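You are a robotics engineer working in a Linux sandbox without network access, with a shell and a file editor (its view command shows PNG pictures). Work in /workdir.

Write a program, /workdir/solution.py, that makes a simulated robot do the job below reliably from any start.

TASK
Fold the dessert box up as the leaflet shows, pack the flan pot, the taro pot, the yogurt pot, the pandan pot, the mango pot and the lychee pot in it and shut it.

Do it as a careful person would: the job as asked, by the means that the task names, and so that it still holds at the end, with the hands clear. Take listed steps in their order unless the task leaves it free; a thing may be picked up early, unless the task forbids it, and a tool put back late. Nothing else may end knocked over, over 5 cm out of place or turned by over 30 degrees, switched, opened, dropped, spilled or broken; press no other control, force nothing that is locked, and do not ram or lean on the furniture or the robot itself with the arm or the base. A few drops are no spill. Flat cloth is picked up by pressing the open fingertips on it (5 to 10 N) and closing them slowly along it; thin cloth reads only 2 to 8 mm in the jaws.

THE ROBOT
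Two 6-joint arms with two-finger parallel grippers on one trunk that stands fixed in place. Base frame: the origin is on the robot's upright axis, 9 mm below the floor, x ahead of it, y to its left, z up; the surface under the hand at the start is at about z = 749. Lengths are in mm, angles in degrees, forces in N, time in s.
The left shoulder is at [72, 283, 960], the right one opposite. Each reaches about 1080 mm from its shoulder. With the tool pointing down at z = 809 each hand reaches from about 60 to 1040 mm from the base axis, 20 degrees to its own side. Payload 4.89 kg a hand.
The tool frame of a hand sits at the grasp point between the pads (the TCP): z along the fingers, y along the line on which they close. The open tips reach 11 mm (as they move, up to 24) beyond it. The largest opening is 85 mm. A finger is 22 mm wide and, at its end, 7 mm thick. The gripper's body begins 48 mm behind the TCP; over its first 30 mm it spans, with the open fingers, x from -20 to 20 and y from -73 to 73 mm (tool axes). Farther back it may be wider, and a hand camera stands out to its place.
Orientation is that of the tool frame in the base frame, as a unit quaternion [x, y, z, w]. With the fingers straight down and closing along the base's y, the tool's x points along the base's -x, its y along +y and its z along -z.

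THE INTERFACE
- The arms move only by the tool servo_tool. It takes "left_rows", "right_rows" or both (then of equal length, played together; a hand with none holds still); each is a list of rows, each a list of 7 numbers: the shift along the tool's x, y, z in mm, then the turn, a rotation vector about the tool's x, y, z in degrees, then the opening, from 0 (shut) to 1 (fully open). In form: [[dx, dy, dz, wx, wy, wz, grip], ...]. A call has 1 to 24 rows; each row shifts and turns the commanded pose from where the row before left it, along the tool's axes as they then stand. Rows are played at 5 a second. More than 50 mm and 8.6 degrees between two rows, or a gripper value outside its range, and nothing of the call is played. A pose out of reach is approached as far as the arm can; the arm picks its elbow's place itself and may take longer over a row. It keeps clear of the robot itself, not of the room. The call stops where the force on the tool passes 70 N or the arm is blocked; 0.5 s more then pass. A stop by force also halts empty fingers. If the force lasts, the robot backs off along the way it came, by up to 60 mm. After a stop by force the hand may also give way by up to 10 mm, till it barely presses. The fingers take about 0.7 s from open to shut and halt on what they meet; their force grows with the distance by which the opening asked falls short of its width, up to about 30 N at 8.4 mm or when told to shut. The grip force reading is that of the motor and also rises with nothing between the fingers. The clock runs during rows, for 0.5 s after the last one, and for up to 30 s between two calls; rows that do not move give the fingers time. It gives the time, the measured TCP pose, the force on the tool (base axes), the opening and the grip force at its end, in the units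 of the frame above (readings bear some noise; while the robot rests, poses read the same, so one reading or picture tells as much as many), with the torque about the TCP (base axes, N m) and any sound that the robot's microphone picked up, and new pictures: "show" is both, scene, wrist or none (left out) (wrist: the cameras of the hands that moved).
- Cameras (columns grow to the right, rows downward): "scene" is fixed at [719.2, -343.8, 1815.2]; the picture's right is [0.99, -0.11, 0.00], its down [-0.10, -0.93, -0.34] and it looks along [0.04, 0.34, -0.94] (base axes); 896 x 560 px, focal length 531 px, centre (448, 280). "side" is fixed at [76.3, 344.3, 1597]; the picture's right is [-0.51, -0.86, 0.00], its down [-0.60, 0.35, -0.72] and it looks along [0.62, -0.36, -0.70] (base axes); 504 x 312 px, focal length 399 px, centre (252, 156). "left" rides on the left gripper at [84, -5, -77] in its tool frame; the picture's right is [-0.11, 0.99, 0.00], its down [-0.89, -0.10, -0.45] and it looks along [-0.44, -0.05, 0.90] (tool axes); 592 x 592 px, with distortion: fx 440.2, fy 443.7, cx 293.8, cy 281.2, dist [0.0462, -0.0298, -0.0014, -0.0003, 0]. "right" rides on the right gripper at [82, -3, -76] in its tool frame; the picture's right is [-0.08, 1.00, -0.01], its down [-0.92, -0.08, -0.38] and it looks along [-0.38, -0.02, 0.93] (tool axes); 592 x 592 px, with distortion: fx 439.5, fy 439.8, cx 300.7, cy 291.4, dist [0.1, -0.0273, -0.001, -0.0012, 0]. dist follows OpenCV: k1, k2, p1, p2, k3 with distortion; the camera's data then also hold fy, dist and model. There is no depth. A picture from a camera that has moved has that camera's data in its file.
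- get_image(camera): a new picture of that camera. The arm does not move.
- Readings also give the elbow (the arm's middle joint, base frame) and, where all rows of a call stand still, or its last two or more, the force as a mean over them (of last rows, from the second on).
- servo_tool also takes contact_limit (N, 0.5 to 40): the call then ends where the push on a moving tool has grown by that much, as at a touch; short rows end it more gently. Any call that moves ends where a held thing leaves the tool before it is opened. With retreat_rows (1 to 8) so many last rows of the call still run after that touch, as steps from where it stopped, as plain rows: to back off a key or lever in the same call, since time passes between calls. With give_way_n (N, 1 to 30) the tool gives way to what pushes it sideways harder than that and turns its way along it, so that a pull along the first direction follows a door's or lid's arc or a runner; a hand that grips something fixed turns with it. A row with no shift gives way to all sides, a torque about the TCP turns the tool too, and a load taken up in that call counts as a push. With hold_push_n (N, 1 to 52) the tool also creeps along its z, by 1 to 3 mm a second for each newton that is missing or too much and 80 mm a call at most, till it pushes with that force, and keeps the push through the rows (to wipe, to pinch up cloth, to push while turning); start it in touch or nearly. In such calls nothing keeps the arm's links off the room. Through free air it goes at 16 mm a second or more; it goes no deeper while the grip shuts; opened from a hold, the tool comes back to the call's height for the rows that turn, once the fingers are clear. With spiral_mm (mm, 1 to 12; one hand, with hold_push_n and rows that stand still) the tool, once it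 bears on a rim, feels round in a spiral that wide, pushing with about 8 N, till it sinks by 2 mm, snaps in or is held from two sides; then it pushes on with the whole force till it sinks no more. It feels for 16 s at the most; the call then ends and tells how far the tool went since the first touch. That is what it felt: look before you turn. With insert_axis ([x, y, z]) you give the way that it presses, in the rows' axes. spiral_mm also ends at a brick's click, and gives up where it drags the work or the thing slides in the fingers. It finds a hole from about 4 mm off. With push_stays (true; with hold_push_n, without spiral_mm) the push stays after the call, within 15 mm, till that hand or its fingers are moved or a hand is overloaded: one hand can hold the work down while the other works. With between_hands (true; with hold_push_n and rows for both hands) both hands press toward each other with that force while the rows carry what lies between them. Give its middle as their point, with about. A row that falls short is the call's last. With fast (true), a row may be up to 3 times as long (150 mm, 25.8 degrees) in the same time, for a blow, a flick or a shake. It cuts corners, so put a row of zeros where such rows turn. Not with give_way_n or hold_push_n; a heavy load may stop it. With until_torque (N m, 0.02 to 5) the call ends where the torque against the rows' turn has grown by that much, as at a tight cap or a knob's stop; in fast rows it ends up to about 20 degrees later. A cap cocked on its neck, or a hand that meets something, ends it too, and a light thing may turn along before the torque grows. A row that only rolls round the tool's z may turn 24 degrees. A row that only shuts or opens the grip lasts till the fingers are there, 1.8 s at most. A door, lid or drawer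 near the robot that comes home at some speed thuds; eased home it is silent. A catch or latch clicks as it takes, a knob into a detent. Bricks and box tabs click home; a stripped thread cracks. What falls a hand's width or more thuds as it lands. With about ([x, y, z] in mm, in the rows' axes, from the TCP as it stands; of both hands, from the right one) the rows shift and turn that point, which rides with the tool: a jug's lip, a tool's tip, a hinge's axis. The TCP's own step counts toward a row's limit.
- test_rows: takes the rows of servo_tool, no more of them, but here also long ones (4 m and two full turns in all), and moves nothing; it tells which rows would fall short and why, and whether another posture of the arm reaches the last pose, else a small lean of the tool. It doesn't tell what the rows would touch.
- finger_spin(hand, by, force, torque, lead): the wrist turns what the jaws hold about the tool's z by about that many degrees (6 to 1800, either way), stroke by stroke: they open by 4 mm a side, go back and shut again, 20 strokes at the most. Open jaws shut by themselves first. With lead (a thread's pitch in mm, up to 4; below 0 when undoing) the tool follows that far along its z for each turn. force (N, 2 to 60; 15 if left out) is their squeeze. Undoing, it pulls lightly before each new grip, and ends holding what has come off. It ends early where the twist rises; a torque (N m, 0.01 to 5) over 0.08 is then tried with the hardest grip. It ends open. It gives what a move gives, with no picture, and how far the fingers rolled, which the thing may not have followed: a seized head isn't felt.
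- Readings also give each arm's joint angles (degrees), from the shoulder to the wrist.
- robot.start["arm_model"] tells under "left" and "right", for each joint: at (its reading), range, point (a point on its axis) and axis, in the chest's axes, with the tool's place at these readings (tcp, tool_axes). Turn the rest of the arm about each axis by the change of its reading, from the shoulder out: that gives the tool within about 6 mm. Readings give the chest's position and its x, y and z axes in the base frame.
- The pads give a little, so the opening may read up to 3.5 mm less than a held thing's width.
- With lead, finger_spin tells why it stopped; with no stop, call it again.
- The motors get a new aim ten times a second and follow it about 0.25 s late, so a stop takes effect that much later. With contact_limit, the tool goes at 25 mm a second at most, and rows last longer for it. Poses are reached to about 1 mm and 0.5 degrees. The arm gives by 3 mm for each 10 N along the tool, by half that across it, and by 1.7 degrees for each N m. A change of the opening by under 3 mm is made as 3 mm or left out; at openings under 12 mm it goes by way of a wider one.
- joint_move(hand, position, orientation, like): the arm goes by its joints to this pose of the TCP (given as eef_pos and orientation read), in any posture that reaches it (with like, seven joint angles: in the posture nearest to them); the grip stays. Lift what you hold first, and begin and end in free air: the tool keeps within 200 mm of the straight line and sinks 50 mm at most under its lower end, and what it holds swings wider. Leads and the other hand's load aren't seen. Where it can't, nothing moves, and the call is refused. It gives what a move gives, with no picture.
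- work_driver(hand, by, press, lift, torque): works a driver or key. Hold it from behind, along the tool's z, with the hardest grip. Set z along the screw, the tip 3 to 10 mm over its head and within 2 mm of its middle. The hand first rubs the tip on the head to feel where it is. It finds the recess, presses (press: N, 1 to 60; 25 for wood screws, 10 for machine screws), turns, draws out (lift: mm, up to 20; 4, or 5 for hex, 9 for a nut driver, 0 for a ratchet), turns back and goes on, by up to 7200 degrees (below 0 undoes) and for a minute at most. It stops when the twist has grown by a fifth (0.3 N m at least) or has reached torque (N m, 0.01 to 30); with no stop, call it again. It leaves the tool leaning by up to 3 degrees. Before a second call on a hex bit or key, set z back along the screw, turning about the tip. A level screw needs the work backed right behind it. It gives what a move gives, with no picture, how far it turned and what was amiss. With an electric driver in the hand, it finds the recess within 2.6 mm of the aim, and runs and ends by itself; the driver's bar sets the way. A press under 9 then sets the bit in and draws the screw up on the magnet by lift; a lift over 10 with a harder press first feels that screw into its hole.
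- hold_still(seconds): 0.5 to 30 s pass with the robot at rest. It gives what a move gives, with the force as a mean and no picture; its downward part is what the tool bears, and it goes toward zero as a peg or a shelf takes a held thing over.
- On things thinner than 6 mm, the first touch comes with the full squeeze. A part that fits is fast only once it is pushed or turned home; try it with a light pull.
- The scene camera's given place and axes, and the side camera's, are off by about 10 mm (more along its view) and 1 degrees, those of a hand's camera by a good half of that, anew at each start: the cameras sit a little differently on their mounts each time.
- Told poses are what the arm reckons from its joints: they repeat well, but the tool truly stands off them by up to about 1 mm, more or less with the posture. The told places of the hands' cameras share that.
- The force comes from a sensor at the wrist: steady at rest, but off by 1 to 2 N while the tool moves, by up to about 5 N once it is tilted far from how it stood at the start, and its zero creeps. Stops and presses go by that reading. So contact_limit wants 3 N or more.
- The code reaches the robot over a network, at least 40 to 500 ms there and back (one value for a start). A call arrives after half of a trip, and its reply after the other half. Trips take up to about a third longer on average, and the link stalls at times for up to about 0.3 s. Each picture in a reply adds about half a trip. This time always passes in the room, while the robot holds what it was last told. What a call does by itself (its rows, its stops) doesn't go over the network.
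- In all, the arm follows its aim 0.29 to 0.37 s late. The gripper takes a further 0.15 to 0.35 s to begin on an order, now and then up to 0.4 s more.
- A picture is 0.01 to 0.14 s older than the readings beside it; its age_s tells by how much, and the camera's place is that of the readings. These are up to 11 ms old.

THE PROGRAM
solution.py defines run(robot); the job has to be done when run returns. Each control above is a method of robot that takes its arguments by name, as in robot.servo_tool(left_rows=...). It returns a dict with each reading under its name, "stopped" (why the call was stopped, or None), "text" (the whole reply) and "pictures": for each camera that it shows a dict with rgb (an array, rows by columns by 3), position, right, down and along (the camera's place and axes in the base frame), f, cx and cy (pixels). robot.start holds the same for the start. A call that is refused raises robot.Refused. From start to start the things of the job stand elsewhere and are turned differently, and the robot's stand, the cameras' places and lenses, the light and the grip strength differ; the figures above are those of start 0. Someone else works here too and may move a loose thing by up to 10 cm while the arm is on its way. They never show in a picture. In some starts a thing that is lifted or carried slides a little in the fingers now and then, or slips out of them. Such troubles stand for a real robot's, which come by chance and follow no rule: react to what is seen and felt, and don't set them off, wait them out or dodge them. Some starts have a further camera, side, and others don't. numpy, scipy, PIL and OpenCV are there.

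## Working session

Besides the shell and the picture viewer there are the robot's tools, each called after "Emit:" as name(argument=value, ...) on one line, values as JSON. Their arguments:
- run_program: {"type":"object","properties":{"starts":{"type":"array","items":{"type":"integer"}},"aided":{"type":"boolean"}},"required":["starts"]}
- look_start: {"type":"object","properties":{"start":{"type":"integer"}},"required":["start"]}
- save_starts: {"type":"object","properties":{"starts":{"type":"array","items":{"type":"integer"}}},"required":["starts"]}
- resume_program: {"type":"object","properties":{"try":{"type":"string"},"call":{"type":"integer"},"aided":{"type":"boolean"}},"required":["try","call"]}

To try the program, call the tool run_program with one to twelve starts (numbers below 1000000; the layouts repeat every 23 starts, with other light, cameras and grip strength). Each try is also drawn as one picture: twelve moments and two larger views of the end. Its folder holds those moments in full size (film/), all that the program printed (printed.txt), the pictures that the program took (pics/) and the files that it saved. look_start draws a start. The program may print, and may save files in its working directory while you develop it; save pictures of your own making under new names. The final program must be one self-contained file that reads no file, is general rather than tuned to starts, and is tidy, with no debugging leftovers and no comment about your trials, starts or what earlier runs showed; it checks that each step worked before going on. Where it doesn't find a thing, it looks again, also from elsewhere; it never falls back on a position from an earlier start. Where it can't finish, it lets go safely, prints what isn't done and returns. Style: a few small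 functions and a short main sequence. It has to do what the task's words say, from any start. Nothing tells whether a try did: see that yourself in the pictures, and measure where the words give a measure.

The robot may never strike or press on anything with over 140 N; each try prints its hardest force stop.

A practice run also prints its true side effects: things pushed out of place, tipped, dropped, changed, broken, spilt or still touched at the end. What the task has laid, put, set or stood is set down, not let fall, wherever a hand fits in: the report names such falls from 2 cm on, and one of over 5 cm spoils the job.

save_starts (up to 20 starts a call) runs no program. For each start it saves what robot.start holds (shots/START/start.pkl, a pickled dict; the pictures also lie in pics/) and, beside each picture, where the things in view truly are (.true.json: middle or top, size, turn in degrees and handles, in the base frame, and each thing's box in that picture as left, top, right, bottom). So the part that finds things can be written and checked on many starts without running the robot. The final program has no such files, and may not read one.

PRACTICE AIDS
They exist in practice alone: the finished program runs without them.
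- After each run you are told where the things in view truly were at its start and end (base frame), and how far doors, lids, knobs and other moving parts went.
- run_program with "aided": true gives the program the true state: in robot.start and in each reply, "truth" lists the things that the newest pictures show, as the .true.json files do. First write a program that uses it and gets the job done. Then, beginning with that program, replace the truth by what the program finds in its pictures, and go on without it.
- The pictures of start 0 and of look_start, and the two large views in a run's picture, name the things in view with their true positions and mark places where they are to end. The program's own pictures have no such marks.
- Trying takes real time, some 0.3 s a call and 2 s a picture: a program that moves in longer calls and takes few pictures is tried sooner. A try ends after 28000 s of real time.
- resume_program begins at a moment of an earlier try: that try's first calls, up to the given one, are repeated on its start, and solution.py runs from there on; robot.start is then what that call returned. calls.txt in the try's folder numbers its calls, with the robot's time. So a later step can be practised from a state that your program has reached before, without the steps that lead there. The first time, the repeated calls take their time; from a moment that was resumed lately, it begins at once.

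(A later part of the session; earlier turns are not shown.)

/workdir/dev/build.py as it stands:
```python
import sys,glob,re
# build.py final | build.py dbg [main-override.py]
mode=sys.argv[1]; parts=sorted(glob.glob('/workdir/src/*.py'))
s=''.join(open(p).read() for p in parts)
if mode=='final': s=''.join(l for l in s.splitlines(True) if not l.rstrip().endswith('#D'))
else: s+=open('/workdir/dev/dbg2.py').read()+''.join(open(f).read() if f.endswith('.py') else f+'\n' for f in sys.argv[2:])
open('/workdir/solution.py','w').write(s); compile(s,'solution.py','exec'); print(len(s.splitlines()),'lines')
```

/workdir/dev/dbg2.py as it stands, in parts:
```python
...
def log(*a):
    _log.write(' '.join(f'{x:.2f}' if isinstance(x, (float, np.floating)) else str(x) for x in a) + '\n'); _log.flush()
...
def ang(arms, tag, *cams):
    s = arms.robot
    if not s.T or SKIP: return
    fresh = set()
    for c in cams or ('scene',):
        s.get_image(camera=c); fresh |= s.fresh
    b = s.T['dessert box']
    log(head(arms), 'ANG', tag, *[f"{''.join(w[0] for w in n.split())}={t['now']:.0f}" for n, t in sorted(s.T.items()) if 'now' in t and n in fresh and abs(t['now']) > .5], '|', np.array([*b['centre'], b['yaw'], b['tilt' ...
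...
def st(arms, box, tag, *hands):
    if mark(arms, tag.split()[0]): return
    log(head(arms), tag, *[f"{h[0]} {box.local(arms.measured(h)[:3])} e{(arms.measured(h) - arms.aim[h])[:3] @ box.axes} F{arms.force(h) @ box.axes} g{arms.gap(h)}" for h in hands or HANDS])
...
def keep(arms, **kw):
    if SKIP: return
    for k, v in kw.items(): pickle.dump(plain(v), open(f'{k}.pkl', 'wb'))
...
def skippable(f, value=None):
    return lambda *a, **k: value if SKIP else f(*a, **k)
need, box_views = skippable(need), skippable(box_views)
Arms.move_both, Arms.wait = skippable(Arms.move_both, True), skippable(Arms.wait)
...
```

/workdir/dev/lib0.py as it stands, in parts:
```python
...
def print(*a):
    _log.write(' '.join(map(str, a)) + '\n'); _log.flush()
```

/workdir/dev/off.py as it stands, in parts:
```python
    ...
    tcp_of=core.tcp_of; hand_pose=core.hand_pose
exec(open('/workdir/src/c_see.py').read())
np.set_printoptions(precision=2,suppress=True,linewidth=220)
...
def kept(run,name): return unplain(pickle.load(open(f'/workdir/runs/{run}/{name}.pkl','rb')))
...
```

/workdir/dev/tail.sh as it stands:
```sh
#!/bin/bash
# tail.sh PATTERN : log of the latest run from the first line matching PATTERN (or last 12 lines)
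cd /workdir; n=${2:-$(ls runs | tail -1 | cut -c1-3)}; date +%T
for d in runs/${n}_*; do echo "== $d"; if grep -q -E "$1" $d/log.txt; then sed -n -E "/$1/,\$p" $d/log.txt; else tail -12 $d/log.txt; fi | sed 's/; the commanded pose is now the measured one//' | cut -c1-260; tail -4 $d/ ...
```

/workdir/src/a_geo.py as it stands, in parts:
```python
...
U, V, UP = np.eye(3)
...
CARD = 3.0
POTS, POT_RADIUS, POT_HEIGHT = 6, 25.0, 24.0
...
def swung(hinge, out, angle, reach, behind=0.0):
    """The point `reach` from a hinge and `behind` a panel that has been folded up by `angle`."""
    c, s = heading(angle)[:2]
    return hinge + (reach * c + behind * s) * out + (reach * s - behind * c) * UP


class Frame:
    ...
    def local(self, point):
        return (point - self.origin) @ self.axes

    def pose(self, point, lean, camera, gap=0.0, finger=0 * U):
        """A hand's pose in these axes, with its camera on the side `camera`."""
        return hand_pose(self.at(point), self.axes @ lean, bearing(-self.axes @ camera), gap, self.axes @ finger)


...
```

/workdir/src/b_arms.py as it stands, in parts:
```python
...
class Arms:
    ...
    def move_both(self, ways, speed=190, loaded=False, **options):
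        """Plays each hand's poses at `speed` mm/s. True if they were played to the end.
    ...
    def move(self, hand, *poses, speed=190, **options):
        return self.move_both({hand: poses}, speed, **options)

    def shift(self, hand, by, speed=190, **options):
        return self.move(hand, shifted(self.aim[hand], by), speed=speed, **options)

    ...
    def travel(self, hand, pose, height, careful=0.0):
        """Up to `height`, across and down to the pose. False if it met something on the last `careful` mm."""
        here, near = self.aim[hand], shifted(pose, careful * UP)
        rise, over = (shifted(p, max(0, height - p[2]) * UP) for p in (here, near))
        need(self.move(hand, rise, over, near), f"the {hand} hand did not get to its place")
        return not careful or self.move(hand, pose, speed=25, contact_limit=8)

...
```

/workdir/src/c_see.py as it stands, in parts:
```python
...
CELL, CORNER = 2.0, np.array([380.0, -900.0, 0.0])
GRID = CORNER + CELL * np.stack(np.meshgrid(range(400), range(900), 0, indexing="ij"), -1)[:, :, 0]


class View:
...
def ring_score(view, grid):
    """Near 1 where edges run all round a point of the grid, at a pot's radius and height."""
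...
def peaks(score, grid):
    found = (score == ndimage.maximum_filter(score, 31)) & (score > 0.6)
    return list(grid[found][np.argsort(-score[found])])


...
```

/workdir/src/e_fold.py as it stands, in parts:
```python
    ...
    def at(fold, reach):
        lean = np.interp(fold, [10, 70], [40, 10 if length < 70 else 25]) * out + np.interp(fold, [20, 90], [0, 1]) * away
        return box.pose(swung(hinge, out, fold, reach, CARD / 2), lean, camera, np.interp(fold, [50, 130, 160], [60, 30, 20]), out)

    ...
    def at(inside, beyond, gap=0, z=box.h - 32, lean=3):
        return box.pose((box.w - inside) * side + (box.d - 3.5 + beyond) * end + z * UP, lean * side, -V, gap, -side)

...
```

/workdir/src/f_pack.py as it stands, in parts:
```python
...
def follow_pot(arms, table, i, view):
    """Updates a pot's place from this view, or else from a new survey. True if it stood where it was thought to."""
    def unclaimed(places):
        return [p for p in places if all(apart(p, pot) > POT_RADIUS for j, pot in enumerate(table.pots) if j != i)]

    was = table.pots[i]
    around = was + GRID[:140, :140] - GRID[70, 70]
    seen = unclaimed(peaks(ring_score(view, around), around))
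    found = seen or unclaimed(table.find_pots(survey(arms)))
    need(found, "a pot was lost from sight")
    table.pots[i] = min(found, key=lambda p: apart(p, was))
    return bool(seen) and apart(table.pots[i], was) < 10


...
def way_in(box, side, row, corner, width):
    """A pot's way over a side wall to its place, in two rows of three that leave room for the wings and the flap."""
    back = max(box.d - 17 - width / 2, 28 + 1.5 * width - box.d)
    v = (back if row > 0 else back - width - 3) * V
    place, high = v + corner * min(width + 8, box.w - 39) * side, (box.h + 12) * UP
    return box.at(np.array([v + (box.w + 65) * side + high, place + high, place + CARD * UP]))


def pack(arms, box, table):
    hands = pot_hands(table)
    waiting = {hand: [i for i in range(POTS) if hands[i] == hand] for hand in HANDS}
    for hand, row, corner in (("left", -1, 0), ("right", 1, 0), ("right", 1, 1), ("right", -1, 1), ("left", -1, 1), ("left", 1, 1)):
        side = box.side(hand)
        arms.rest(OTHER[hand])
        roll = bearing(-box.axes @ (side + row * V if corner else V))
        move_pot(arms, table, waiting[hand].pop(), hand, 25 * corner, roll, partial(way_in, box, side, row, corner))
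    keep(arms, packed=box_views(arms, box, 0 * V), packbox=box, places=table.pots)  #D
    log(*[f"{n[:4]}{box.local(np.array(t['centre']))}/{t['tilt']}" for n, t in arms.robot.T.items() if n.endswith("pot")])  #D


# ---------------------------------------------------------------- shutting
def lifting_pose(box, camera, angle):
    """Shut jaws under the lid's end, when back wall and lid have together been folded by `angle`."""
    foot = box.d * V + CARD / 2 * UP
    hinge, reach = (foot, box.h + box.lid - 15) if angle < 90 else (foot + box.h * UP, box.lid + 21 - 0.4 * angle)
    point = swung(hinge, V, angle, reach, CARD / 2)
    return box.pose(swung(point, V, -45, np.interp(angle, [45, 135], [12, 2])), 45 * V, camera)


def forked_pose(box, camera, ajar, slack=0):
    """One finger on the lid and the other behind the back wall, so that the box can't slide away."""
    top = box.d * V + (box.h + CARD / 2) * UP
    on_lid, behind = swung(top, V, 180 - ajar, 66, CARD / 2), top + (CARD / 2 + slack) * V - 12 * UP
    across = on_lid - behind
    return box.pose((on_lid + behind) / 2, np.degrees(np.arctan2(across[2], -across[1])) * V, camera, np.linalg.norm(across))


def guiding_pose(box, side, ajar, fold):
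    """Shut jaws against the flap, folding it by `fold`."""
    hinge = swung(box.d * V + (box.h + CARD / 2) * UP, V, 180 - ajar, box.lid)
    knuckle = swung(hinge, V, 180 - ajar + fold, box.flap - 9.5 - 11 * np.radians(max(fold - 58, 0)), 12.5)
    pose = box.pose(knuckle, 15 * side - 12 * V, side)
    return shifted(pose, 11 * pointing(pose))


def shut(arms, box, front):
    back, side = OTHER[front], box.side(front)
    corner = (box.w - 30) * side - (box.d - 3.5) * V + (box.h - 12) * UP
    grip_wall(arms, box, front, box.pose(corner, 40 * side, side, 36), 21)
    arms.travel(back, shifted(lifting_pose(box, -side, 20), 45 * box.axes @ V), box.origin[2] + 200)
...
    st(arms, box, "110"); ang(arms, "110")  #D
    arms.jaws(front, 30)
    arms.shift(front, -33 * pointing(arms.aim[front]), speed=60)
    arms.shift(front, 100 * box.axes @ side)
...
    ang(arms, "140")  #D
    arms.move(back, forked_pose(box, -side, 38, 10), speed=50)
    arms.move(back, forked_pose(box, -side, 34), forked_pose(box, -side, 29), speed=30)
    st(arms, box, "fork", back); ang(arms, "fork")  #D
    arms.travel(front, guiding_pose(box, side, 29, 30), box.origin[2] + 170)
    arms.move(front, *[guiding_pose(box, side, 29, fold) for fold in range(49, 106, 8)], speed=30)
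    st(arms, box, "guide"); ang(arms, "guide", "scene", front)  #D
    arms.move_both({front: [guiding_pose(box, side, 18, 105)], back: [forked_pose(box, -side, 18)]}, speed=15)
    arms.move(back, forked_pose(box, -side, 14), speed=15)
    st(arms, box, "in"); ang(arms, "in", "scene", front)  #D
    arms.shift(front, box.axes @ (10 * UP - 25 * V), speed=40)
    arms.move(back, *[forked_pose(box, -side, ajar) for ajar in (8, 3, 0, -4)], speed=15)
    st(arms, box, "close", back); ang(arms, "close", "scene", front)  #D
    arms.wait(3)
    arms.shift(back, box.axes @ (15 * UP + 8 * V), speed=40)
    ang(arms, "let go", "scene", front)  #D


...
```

View /workdir/tmp/m.png

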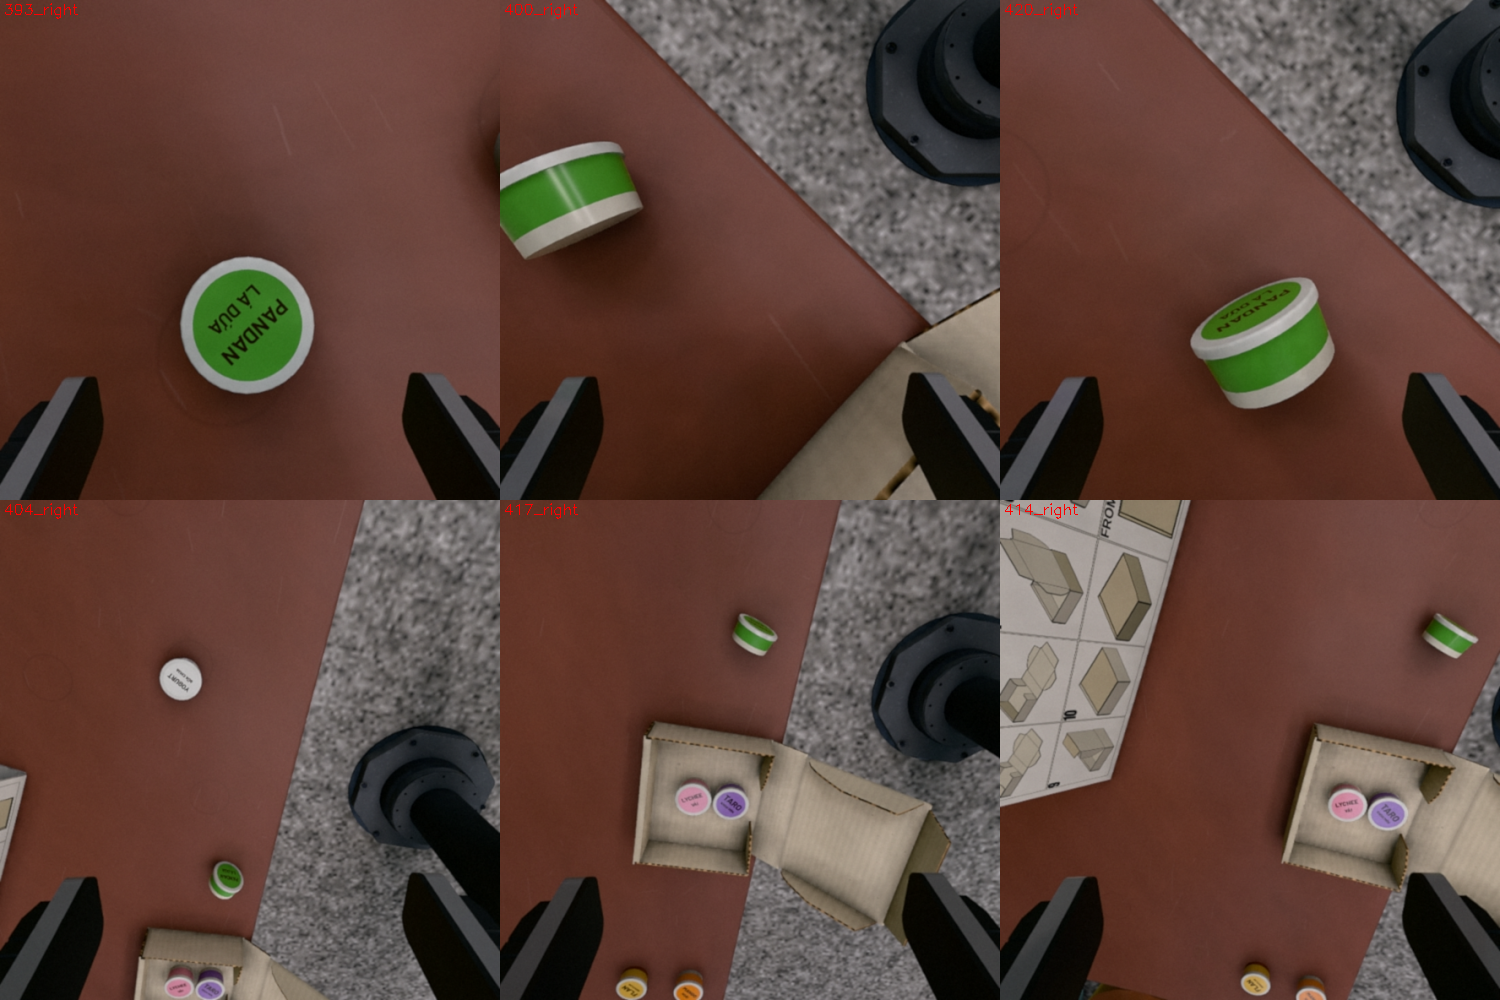

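```bash
cd /workdir && python3 dev/build.py dbg "RESUME=('035_start0',380)"
```

```text
1130 lines
```

Emit:
resume_program(try="035_start0", call=380, aided=true)

```text
start 0: the program ran to its end; ended at 942 s after 47 calls; force stops 0; side effects: none; picture: runs/038_start0/film.png
truly, at the start (base frame, mm): dessert box middle [788.0, 56.0, 751.0], turned -161.0 degrees; flan pot middle [696.0, -315.0, 761.0], turned 79.0 degrees; dessert box inside top [789.0, 54.0, 752.0], turned -161.0 degrees; taro pot middle [584.0, 251.0, 761.0], turned 36.0 degrees; yogurt pot middle [782.0, 470.0, 761.0], turned -134.0 degrees; pandan pot middle [647.0, 366.0, 761.0], turned -178.0 degrees; mango pot middle [830.0, -280.0, 761.0], turned 77.0 degrees; lychee pot middle [931.0, -278.0, 761.0], turned 177.0 degrees; dessert box right lid wing middle [737.0, -171.0, 751.0], turned to 0.0 degrees (shut 90.0, open 0.0); dessert box right back ear middle [695.0, -81.0, 751.0], turned to 0.0 degrees (shut 90.0, open 0.0); dessert box lid middle [850.0, -129.0, 751.0], turned to -0.0 degrees (shut 90.0, open 0.0); dessert box lid flap middle [879.0, -215.0, 751.0], turned to 0.0 degrees (shut 90.0, open 0.0); dessert box right side middle [663.0, 13.0, 751.0], turned to 0.0 degrees (shut 90.0, open 0.0); dessert box back wall middle [820.0, -39.0, 751.0], turned to -0.0 degrees (shut 90.0, open 0.0); dessert box inner wall middle [738.0, 206.0, 751.0], turned to -0.0 degrees (shut 90.0, open 0.0); dessert box wall top middle [747.0, 178.0, 751.0], turned to -0.0 degrees (shut 90.0, open 0.0)
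truly, at the end (base frame, mm): dessert box middle [690.0, -29.0, 751.0], turned 99.0 degrees; flan pot middle [662.0, -87.0, 764.0], turned 73.0 degrees; dessert box inside top [688.0, -29.0, 752.0], turned 99.0 degrees; taro pot middle [697.0, 28.0, 764.0], turned 84.0 degrees; yogurt pot middle [644.0, 19.0, 764.0], turned -134.0 degrees; pandan pot middle [707.0, -27.0, 764.0], turned -179.0 degrees; mango pot middle [656.0, -36.0, 764.0], turned 72.0 degrees; lychee pot middle [713.0, -81.0, 764.0], turned 172.0 degrees; dessert box left lid wing middle [635.0, -138.0, 858.0], turned to 98.9 degrees (shut 90.0, open 0.0)
truly, parts that move: dessert box right lid wing turns from 90 (shut) to 0 (open) degrees: 0 at the start, 0 to 98.6 on the way, 98.2 at the end; dessert box right back ear turns from 90 (shut) to 0 (open) degrees: 0 at the start, 0 to 93.4 on the way, 88.9 at the end; dessert box lid turns from 90 (shut) to 0 (open) degrees: -0 at the start, -0.1 to 86.6 on the way, 51.2 at the end; dessert box lid flap turns from 90 (shut) to 0 (open) degrees: 0 at the start, 0 to 88.3 on the way, 40.7 at the end; dessert box right side turns from 90 (shut) to 0 (open) degrees: 0 at the start, 0 to 90.7 on the way, 90.7 at the end; dessert box back wall turns from 90 (shut) to 0 (open) degrees: -0 at the start, -0 to 90.6 on the way, 51.2 at the end; dessert box inner wall turns from 90 (shut) to 0 (open) degrees: -0 at the start, -0 to 93.2 on the way, 92.1 at the end; dessert box wall top turns from 90 (shut) to 0 (open) degrees: -0 at the start, -0 to 87.3 on the way, 87.1 at the end
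Not done: shut the lid (the lid did not stay down).
```

```bash
cd /workdir && dev/tail.sh RESUMED
```

```text
08:19:01
== runs/038_start0
RESUMED at locate 6 380
#387 t885 110 l [ 75.2 -71.8  40.4] e[-1. -1.  0.] F[-1.2 -5.1  2.4] g9.5 r [  0.4  15.7 141.6] e[ 0.4  0.6 -0.4] F[ 0.3 -0.2  1.1] g0.0
#388 t885 ANG 110 fw=90 iw=93 llw=99 l=33 lf=51 rlw=98 rs=91 wt=87 | [687. -30. 751. 100.   0.]
#393 t892 ANG 140 bw=91 iw=92 llw=99 l=48 lf=51 rlw=98 rs=91 wt=87 | [687. -29. 751. 100.   0.]
#395 t896 fork r [ 0.7 47.8 64.6] e[0.7 1.3 0.1] F[0.4 0.1 1.8] g75.2
#396 t896 ANG fork bw=91 lbe=93 llw=99 ls=91 l=56 rbe=93 rlw=98 rs=91 | [690. -29. 751. 100.   0.]
#398 t902 guide l [ -3.4 -64.2  91.9] e[-0.6 -1.8  1.8] F[-0.1 -5.9  4. ] g0.0 r [ 0.2 47.9 64. ] e[ 0.2  1.4 -0.5] F[0.6 2.1 0.1] g75.6
#400 t902 ANG guide bw=85 fw=90 iw=92 lbe=90 l=69 lf=87 rbe=90 wt=87 | [685. -30. 751. 100.   0.]
#402 t907 in l [ -3.3 -71.5  67. ] e[-0.5 -2.8  4.3] F[-1.2 -8.6  8.2] g0.0 r [ 0.7 44.9 60. ] e[0.7 1.7 3.4] F[0.7 6.1 7.3] g73.6
#404 t907 ANG in bw=86 fw=90 iw=92 lbe=90 l=76 lf=88 rbe=89 wt=87 | [684. -30. 751. 100.   0.]
   >>#405 stopped in row 4 (right hand): the held thing left the tool
#408 t913 close r [ 0.2 40.2 51.9] e[ 0.2 -1.9  5.6] F[ 1.8 -2.7 11.7] g70.7
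#410 t913 ANG close bw=90 fw=90 iw=92 lbe=90 l=86 lf=30 rbe=90 wt=87 | [690. -29. 751.  99.   0.]
#414 t918 ANG let go bw=87 fw=90 iw=92 lbe=90 l=82 lf=40 rbe=90 wt=87 | [690. -29. 751.  99.   0.]
#419 t924 locate [689.8 -29.5 749.6] 99.44 [106.2  74.3  52.4] TRUE [ 0.5 -0.3] -0.44 1.00 [-0.2 -4.2  0. ]
#422 t932 shut [nan nan nan nan nan nan nan nan nan nan nan nan nan nan nan nan nan nan nan nan nan nan]
Not done: shut the lid (the lid did not stay down).
```

```bash
cd /workdir && python3 - <<'E'
s=open('src/f_pack.py').read()
s=s.replace("(foot, box.h + box.lid - 15) if angle < 90 else (foot + box.h * UP, box.lid + 21 - 0.4 * angle)","(foot, box.h + box.lid - 28) if angle < 90 else (foot + box.h * UP, box.lid - 0.3 * angle)")
old=s[s.index("def guiding_pose"):s.index("def shut")]
new='''def guiding_pose(box, side, point):
    """Shut jaws with the rear edge of their tips on a point."""
    return box.pose(point - 11.5 * V - 2 * UP, 15 * side - 10 * V, side - 4 * V)


'''
s=s.replace(old,new)
old=s[s.index("    arms.travel(front, guiding_pose"):s.index("    st(arms, box, \"close\"")]
new='''    hinge = swung(box.d * V + (box.h + CARD / 2) * UP, -V, 29, box.lid)
    arc = [guiding_pose(box, side, swung(hinge, V, a, box.flap - 12, CARD / 2)) for a in range(170, 255, 12)]
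    arms.travel(front, arc[0], box.origin[2] + 170)
    arms.move(front, *arc, speed=30)
    st(arms, box, "guide"); ang(arms, "guide", "scene", front)  #D
    ajar = np.degrees((box.flap - 6) / box.lid)
    arms.move_both({front: [guiding_pose(box, side, (17 - box.d) * V + (box.h + 7) * UP)], back: [forked_pose(box, -side, ajar)]}, 15)
    arms.move(back, forked_pose(box, -side, ajar - 4), speed=15)
    st(arms, box, "in"); ang(arms, "in", "scene", front)  #D
    arms.shift(front, -30 * box.axes @ V, speed=40)
    arms.move(back, *[forked_pose(box, -side, ajar) for ajar in (8, 3, 0, -4)], speed=15)
'''
s=s.replace(old,new)
open('src/f_pack.py','w').write(s)
E
python3 dev/build.py dbg "RESUME=('035_start0',380)"
```

```text
1130 lines
```

Emit:
resume_program(try="035_start0", call=380, aided=true)

```text
start 0: the program ran to its end; ended at 945 s after 46 calls; force stops 0; side effects: none; picture: runs/039_start0/film.png
truly, at the start (base frame, mm): dessert box middle [788.0, 56.0, 751.0], turned -161.0 degrees; flan pot middle [696.0, -315.0, 761.0], turned 79.0 degrees; dessert box inside top [789.0, 54.0, 752.0], turned -161.0 degrees; taro pot middle [584.0, 251.0, 761.0], turned 36.0 degrees; yogurt pot middle [782.0, 470.0, 761.0], turned -134.0 degrees; pandan pot middle [647.0, 366.0, 761.0], turned -178.0 degrees; mango pot middle [830.0, -280.0, 761.0], turned 77.0 degrees; lychee pot middle [931.0, -278.0, 761.0], turned 177.0 degrees; dessert box right lid wing middle [737.0, -171.0, 751.0], turned to 0.0 degrees (shut 90.0, open 0.0); dessert box right back ear middle [695.0, -81.0, 751.0], turned to 0.0 degrees (shut 90.0, open 0.0); dessert box lid middle [850.0, -129.0, 751.0], turned to -0.0 degrees (shut 90.0, open 0.0);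 dessert box lid flap middle [879.0, -215.0, 751.0], turned to 0.0 degrees (shut 90.0, open 0.0); dessert box right side middle [663.0, 13.0, 751.0], turned to 0.0 degrees (shut 90.0, open 0.0); dessert box back wall middle [820.0, -39.0, 751.0], turned to -0.0 degrees (shut 90.0, open 0.0); dessert box inner wall middle [738.0, 206.0, 751.0], turned to -0.0 degrees (shut 90.0, open 0.0); dessert box wall top middle [747.0, 178.0, 751.0], turned to -0.0 degrees (shut 90.0, open 0.0)
truly, at the end (base frame, mm): dessert box middle [687.0, -29.0, 751.0], turned 99.0 degrees
truly, parts that move: dessert box right lid wing turns from 90 (shut) to 0 (open) degrees: 0 at the start, 0 to 98.6 on the way, 97.8 at the end; dessert box right back ear turns from 90 (shut) to 0 (open) degrees: 0 at the start, 0 to 93.4 on the way, 89.5 at the end; dessert box lid turns from 90 (shut) to 0 (open) degrees: -0 at the start, -0.2 to 95 on the way, 95 at the end; dessert box lid flap turns from 90 (shut) to 0 (open) degrees: 0 at the start, 0 to 102 on the way, 84.8 at the end; dessert box right side turns from 90 (shut) to 0 (open) degrees: 0 at the start, 0 to 90.7 on the way, 90.7 at the end; dessert box back wall turns from 90 (shut) to 0 (open) degrees: -0 at the start, -0 to 90.6 on the way, 87.8 at the end; dessert box inner wall turns from 90 (shut) to 0 (open) degrees: -0 at the start, -0 to 93.4 on the way, 92.7 at the end; dessert box wall top turns from 90 (shut) to 0 (open) degrees: -0 at the start, -0 to 87.3 on the way, 86.5 at the end
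```

```bash
cd /workdir && dev/tail.sh RESUMED
```

```text
08:23:43
== runs/039_start0
RESUMED at locate 6 380
#386 t884 110 l [ 75.1 -71.5  40.4] e[-1.  -0.7  0. ] F[-1.1 -4.6  2. ] g9.5 r [ -0.1  20.4 134.2] e[-0.1  0.5 -0.8] F[0.2 0.7 1.2] g0.0
#387 t884 ANG 110 fw=90 iw=93 llw=99 l=34 lf=51 rlw=98 rs=91 wt=87 | [686. -29. 751.  99.   0.]
#392 t890 ANG 140 bw=91 iw=93 lbe=93 llw=99 l=48 lf=51 rlw=98 wt=86 | [687. -29. 751.  99.   0.]
#394 t894 fork r [ 0.2 47.2 64.6] e[0.2 0.7 0.1] F[ 0.9 -0.5  2. ] g74.9
#395 t894 ANG fork bw=91 lbe=93 llw=99 ls=91 l=56 rbe=93 rlw=98 rs=91 | [691. -28. 751.  99.   0.]
#397 t903 guide l [ -0.5 -69.7  90.6] e[-0.5 -1.6  0.8] F[-1.  -5.4  1.8] g0.0 r [-0.  47.2 64.3] e[-0.   0.7 -0.2] F[0.5 1.1 1. ] g74.9
#399 t903 ANG guide bw=84 fw=90 iw=93 lbe=92 l=67 lf=91 rbe=92 wt=86 | [687. -29. 751.  99.   0.]
#401 t908 in l [ -0.1 -70.   56.5] e[-0.1 -1.2 -0.9] F[-0.1 -5.  -0.6] g0.0 r [ 0.2 43.8 56.5] e[0.2 1.  1.5] F[0.3 1.5 4.8] g72.4
#403 t908 ANG in bw=86 fw=90 iw=93 lbe=90 l=80 lf=102 rbe=90 wt=86 | [685. -29. 751.  99.   0.]
   >>#404 stopped in row 4 (right hand): the held thing left the tool
#407 t914 close r [ 0.2 41.7 47. ] e[ 0.2 -0.3  0.7] F[ 0.4 -1.1  4.7] g67.1
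#409 t914 ANG close bw=88 fw=90 iw=93 lbe=90 llw=98 l=95 lf=85 rbe=90 wt=86 | [687. -29. 751.  99.   0.]
#413 t920 ANG let go bw=88 fw=90 iw=93 lbe=90 llw=98 l=95 rbe=90 wt=86 | [687. -29. 751.  99.   0.]
#418 t927 locate [687.5 -29.4 749.6] 99.44 [106.2  74.3  52.4] TRUE [0.5 0.4] -0.44 1.00 [ 0.3 -1.9  0. ]
#421 t935 shut [-1.3 -0.7 -1.3 -1.3 -1.3 -1.3 -1.3 -1.3 -1.3 -1.3 -1.3 -1.3 -0.7 -0.7 -0.7 -0.7 -0.7 -0.7 -0.7 -0.7  0.   nan]
```

```bash
cd /workdir && ls runs | tail -4
sed -n '/^def guiding_pose/,$p' src/f_pack.py; ls runs/039_start0/film
```

```text
036_start0
037_start3
038_start0
039_start0
def guiding_pose(box, side, point):
    """Shut jaws with the rear edge of their tips on a point."""
    return box.pose(point - 11.5 * V - 2 * UP, 15 * side - 10 * V, side - 4 * V)


def shut(arms, box, front):
    back, side = OTHER[front], box.side(front)
    corner = (box.w - 30) * side - (box.d - 3.5) * V + (box.h - 12) * UP
    grip_wall(arms, box, front, box.pose(corner, 40 * side, side, 36), 21)
    arms.travel(back, shifted(lifting_pose(box, -side, 20), 45 * box.axes @ V), box.origin[2] + 200)
    arms.move(back, *[lifting_pose(box, -side, a) for a in np.linspace(20, 125, 12)], speed=90)
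    st(arms, box, "110"); ang(arms, "110")  #D
    arms.jaws(front, 30)
    arms.shift(front, -33 * pointing(arms.aim[front]), speed=60)
    arms.shift(front, 100 * box.axes @ side)
    arms.move(back, *[lifting_pose(box, -side, a) for a in (133, 140)], speed=60)
    ang(arms, "140")  #D
    arms.move(back, forked_pose(box, -side, 38, 10), speed=50)
    arms.move(back, forked_pose(box, -side, 34), forked_pose(box, -side, 29), speed=30)
    st(arms, box, "fork", back); ang(arms, "fork")  #D
    hinge = swung(box.d * V + (box.h + CARD / 2) * UP, -V, 29, box.lid)
    arc = [guiding_pose(box, side, swung(hinge, V, a, box.flap - 12, CARD / 2)) for a in range(170, 255, 12)]
    arms.travel(front, arc[0], box.origin[2] + 170)
    arms.move(front, *arc, speed=30)
    st(arms, box, "guide"); ang(arms, "guide", "scene", front)  #D
    ajar = np.degrees((box.flap - 6) / box.lid)
    arms.move_both({front: [guiding_pose(box, side, (17 - box.d) * V + (box.h + 7) * UP)], back: [forked_pose(box, -side, ajar)]}, 15)
    arms.move(back, forked_pose(box, -side, ajar - 4), speed=15)
    st(arms, box, "in"); ang(arms, "in", "scene", front)  #D
    arms.shift(front, -30 * box.axes @ V, speed=40)
    arms.move(back, *[forked_pose(box, -side, ajar) for ajar in (8, 3, 0, -4)], speed=15)
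    st(arms, box, "close", back); ang(arms, "close", "scene", front)  #D
    arms.wait(3)
    arms.shift(back, box.axes @ (15 * UP + 8 * V), speed=40)
    ang(arms, "let go", "scene", front)  #D


def is_shut(arms, box, hand):
    """Seen low from behind, only a lid that is down leaves the top of the front wall in sight."""
    arms.rest(OTHER[hand])
    views = arms.look({hand: box.pose((box.d + 90) * V + 170 * UP, 15 * V, V, FULL_GAP)})
    keep(arms, shut=views, shutbox=box); note(arms, "shut", None, rim_offsets(views[0], box, ["front top"], 20)[2])  #D
    return rim_share(views, box, ["front top"]) > 0.5
00_863s.png
01_884s.png
02_884s.png
03_890s.png
04_894s.png
05_903s.png
06_903s.png
07_908s.png
08_914s.png
09_920s.png
10_920s.png
11_945s.png
```

View /workdir/runs/039_start0/film.png

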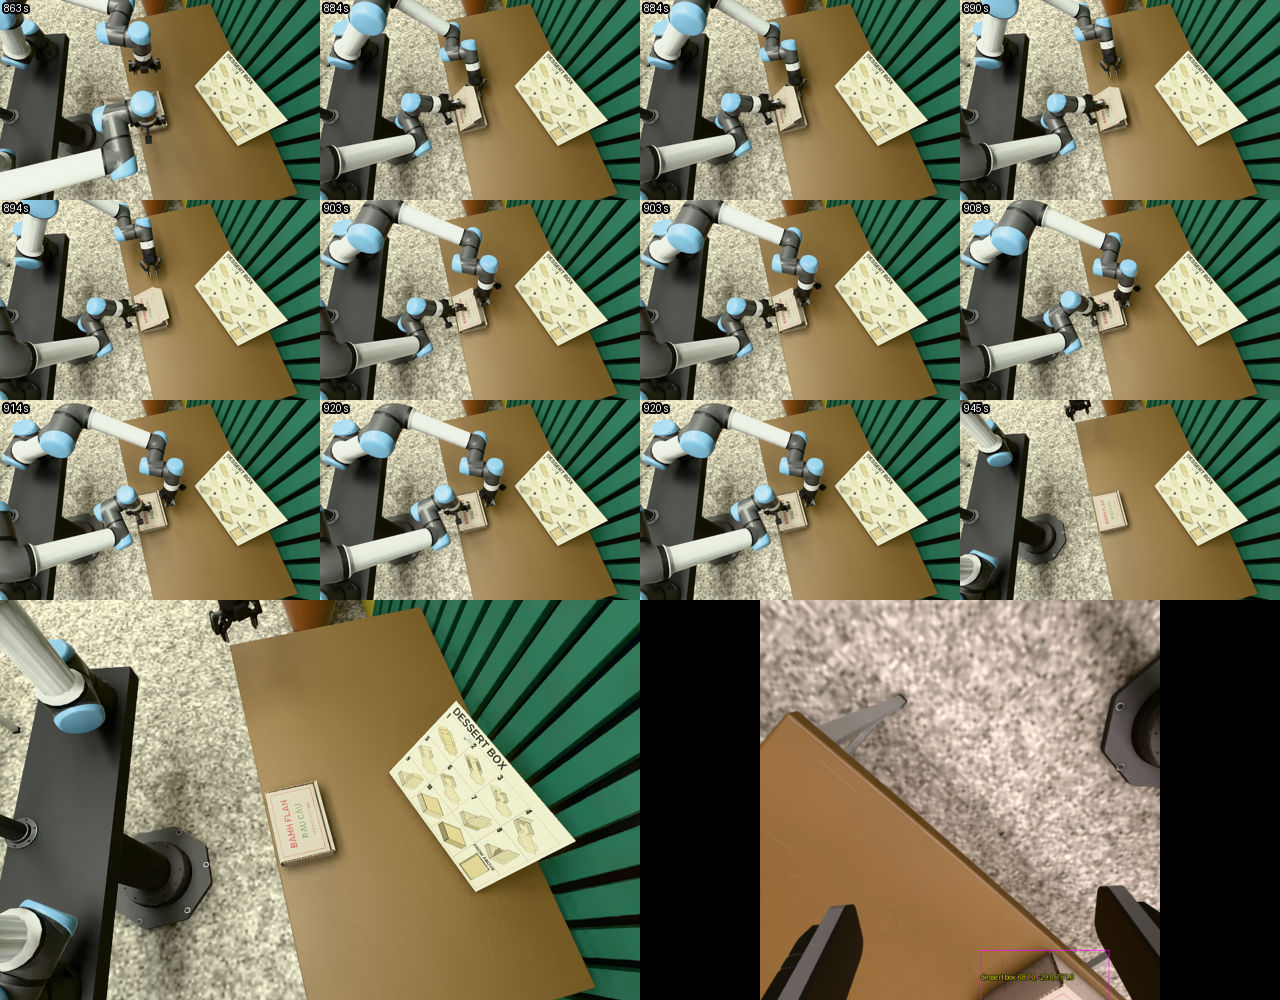

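```bash
cd /workdir && cat > tmp/t10.py <<'E'
exec(open('/workdir/dev/off.py').read())
ims=[]
for run in ('035_start0','035_start5'):
    views,box=kept(run,'packed'),kept(run,'packbox')
    grid=box.origin+CARD*UP+GRID[:140,:140]-GRID[70,70]
    sc=np.max([ring_score(v,grid) for v in views],0)
    f=(sc==ndimage.maximum_filter(sc,31))&(sc>.3)
    print(run,[(box.local(p)[:2].round(),round(s,2)) for p,s in zip(grid[f],sc[f])])
    ims+=[v.picture['rgb'] for v in views]
for run in ('035_start0','035_start5','038_start0','039_start0'):
    ims+=[kept(run,'shut')[0].picture['rgb']]
cv2.imwrite('/workdir/tmp/m.png',cv2.resize(np.vstack([np.hstack(ims[:4]),np.hstack(ims[4:])])[...,::-1],None,fx=.6,fy=.6,interpolation=cv2.INTER_AREA))
E
python3 tmp/t10.py
```

```text
035_start0 [(array([55., 36.]), np.float64(0.89)), (array([ 1., 32.]), np.float64(0.67)), (array([-53.,  33.]), np.float64(0.8)), (array([ 54., -17.]), np.float64(0.85)), (array([ -1., -16.]), np.float64(0.78)), (array([-53., -16.]), np.float64(0.81)), (array([-111.,  -47.]), np.float64(0.32))]
035_start5 [(array([55., 33.]), np.float64(0.9)), (array([-0., 28.]), np.float64(0.74)), (array([-58.,  34.]), np.float64(0.85)), (array([ 56., -20.]), np.float64(0.87)), (array([ -1., -20.]), np.float64(0.81)), (array([-57., -20.]), np.float64(0.88))]
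```

View /workdir/tmp/m.png

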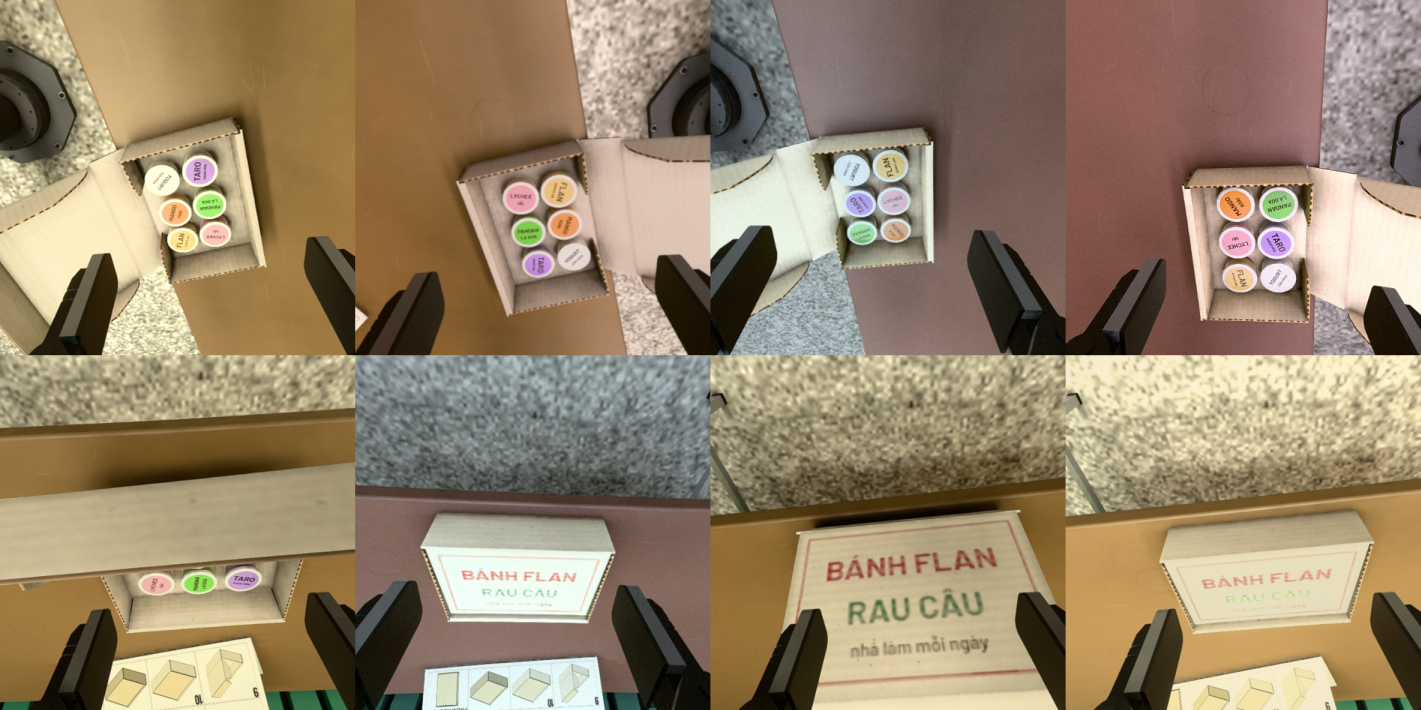

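```bash
cd /workdir && python3 - <<'E'
s=open('src/f_pack.py').read()
s=s.replace('''    place, high = v + corner * min(width + 8, box.w - 39) * side, (box.h + 12) * UP
    return box.at(np.array([v + (box.w + 65) * side + high, place + high, place + CARD * UP]))
''','''    place, beside, high = v + corner * min(width + 8, box.w - 39) * side, (box.w + 65) * side - 20 * V, (box.h + 10) * UP
    return box.at(np.array([beside + 35 * side + 36 * UP, beside + high, place + high, place + CARD * UP]))


def pots_in(arms, box):
    grid = box.at(CARD * UP) + PATCH
    return peaks(np.max([ring_score(view, grid) for view in box_views(arms, box, 0 * V)], 0), grid)
''')
s=s.replace("around = was + GRID[:140, :140] - GRID[70, 70]","around = was + PATCH")
s=s.replace('''    keep(arms, packed=box_views(arms, box, 0 * V), packbox=box, places=table.pots)  #D
''','')
s=s.replace('''if n.endswith("pot")])  #D
''','''if n.endswith("pot")])  #D
    need(len(pots_in(arms, box)) >= POTS, "not all the pots stand in the box")
''')
s=s.replace('''    """Seen low from behind, only a lid that is down leaves the top of the front wall in sight."""
''','''    """A lid that is down hides the pots but, seen low from behind, not the top of the front wall."""
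    if pots_in(arms, box):
        return False
''')
open('src/f_pack.py','w').write(s)
s=open('src/c_see.py').read()
s=s.replace('''indexing="ij"), -1)[:, :, 0]
''','''indexing="ij"), -1)[:, :, 0]
PATCH = GRID[:140, :140] - GRID[70, 70]
''')
open('src/c_see.py','w').write(s)
s=open('dev/dbg2.py').read()
s=s.replace("skippable(box_views)","skippable(box_views); pots_in = skippable(pots_in, [])")
open('dev/dbg2.py','w').write(s)
E
cat > dev/sum.py <<'E'
import sys,glob,re,os
# sum.py [run] : compact summary of a run's logs
n=sys.argv[1] if len(sys.argv)>1 else sorted(os.listdir('/workdir/runs'))[-1][:3]
for d in sorted(glob.glob(f'/workdir/runs/{n}_*'),key=lambda d:int(d.split('start')[1])):
    L=open(d+'/log.txt').read().split('\n'); P=open(d+'/printed.txt').read().strip().split('\n')
    def g(pat): return ' '.join(m.group(1) for l in L for m in [re.search(pat,l)] if m)
    print('==',d[-12:].split('/')[-1],'| loc',g(r' locate .* (\d\.\d\d) \['),'| sweep',g(r' sweep (\d+)'),'| sq',g(r'squeeze \S+ . .*? g(\S+)'),'|',g(r'ANG in (.*?) \|').replace('=',''),'|',g(r'ANG let go (.*?) \|').replace('=',''))
    for l in L:
        if re.search(r'SLIP|missed|RETRY|LYING|STRAY',l) or ('>>' in l and not re.search('left the tool|click|contact|touch',l)): print('  ',l[:170])
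    if any('Not done' in p or 'Error' in p for p in P):
        for l in L[-7:]: print('     ',l[:210])
        print('\n'.join(P[-3:]))
E
python3 dev/build.py dbg
```

```text
1137 lines
```

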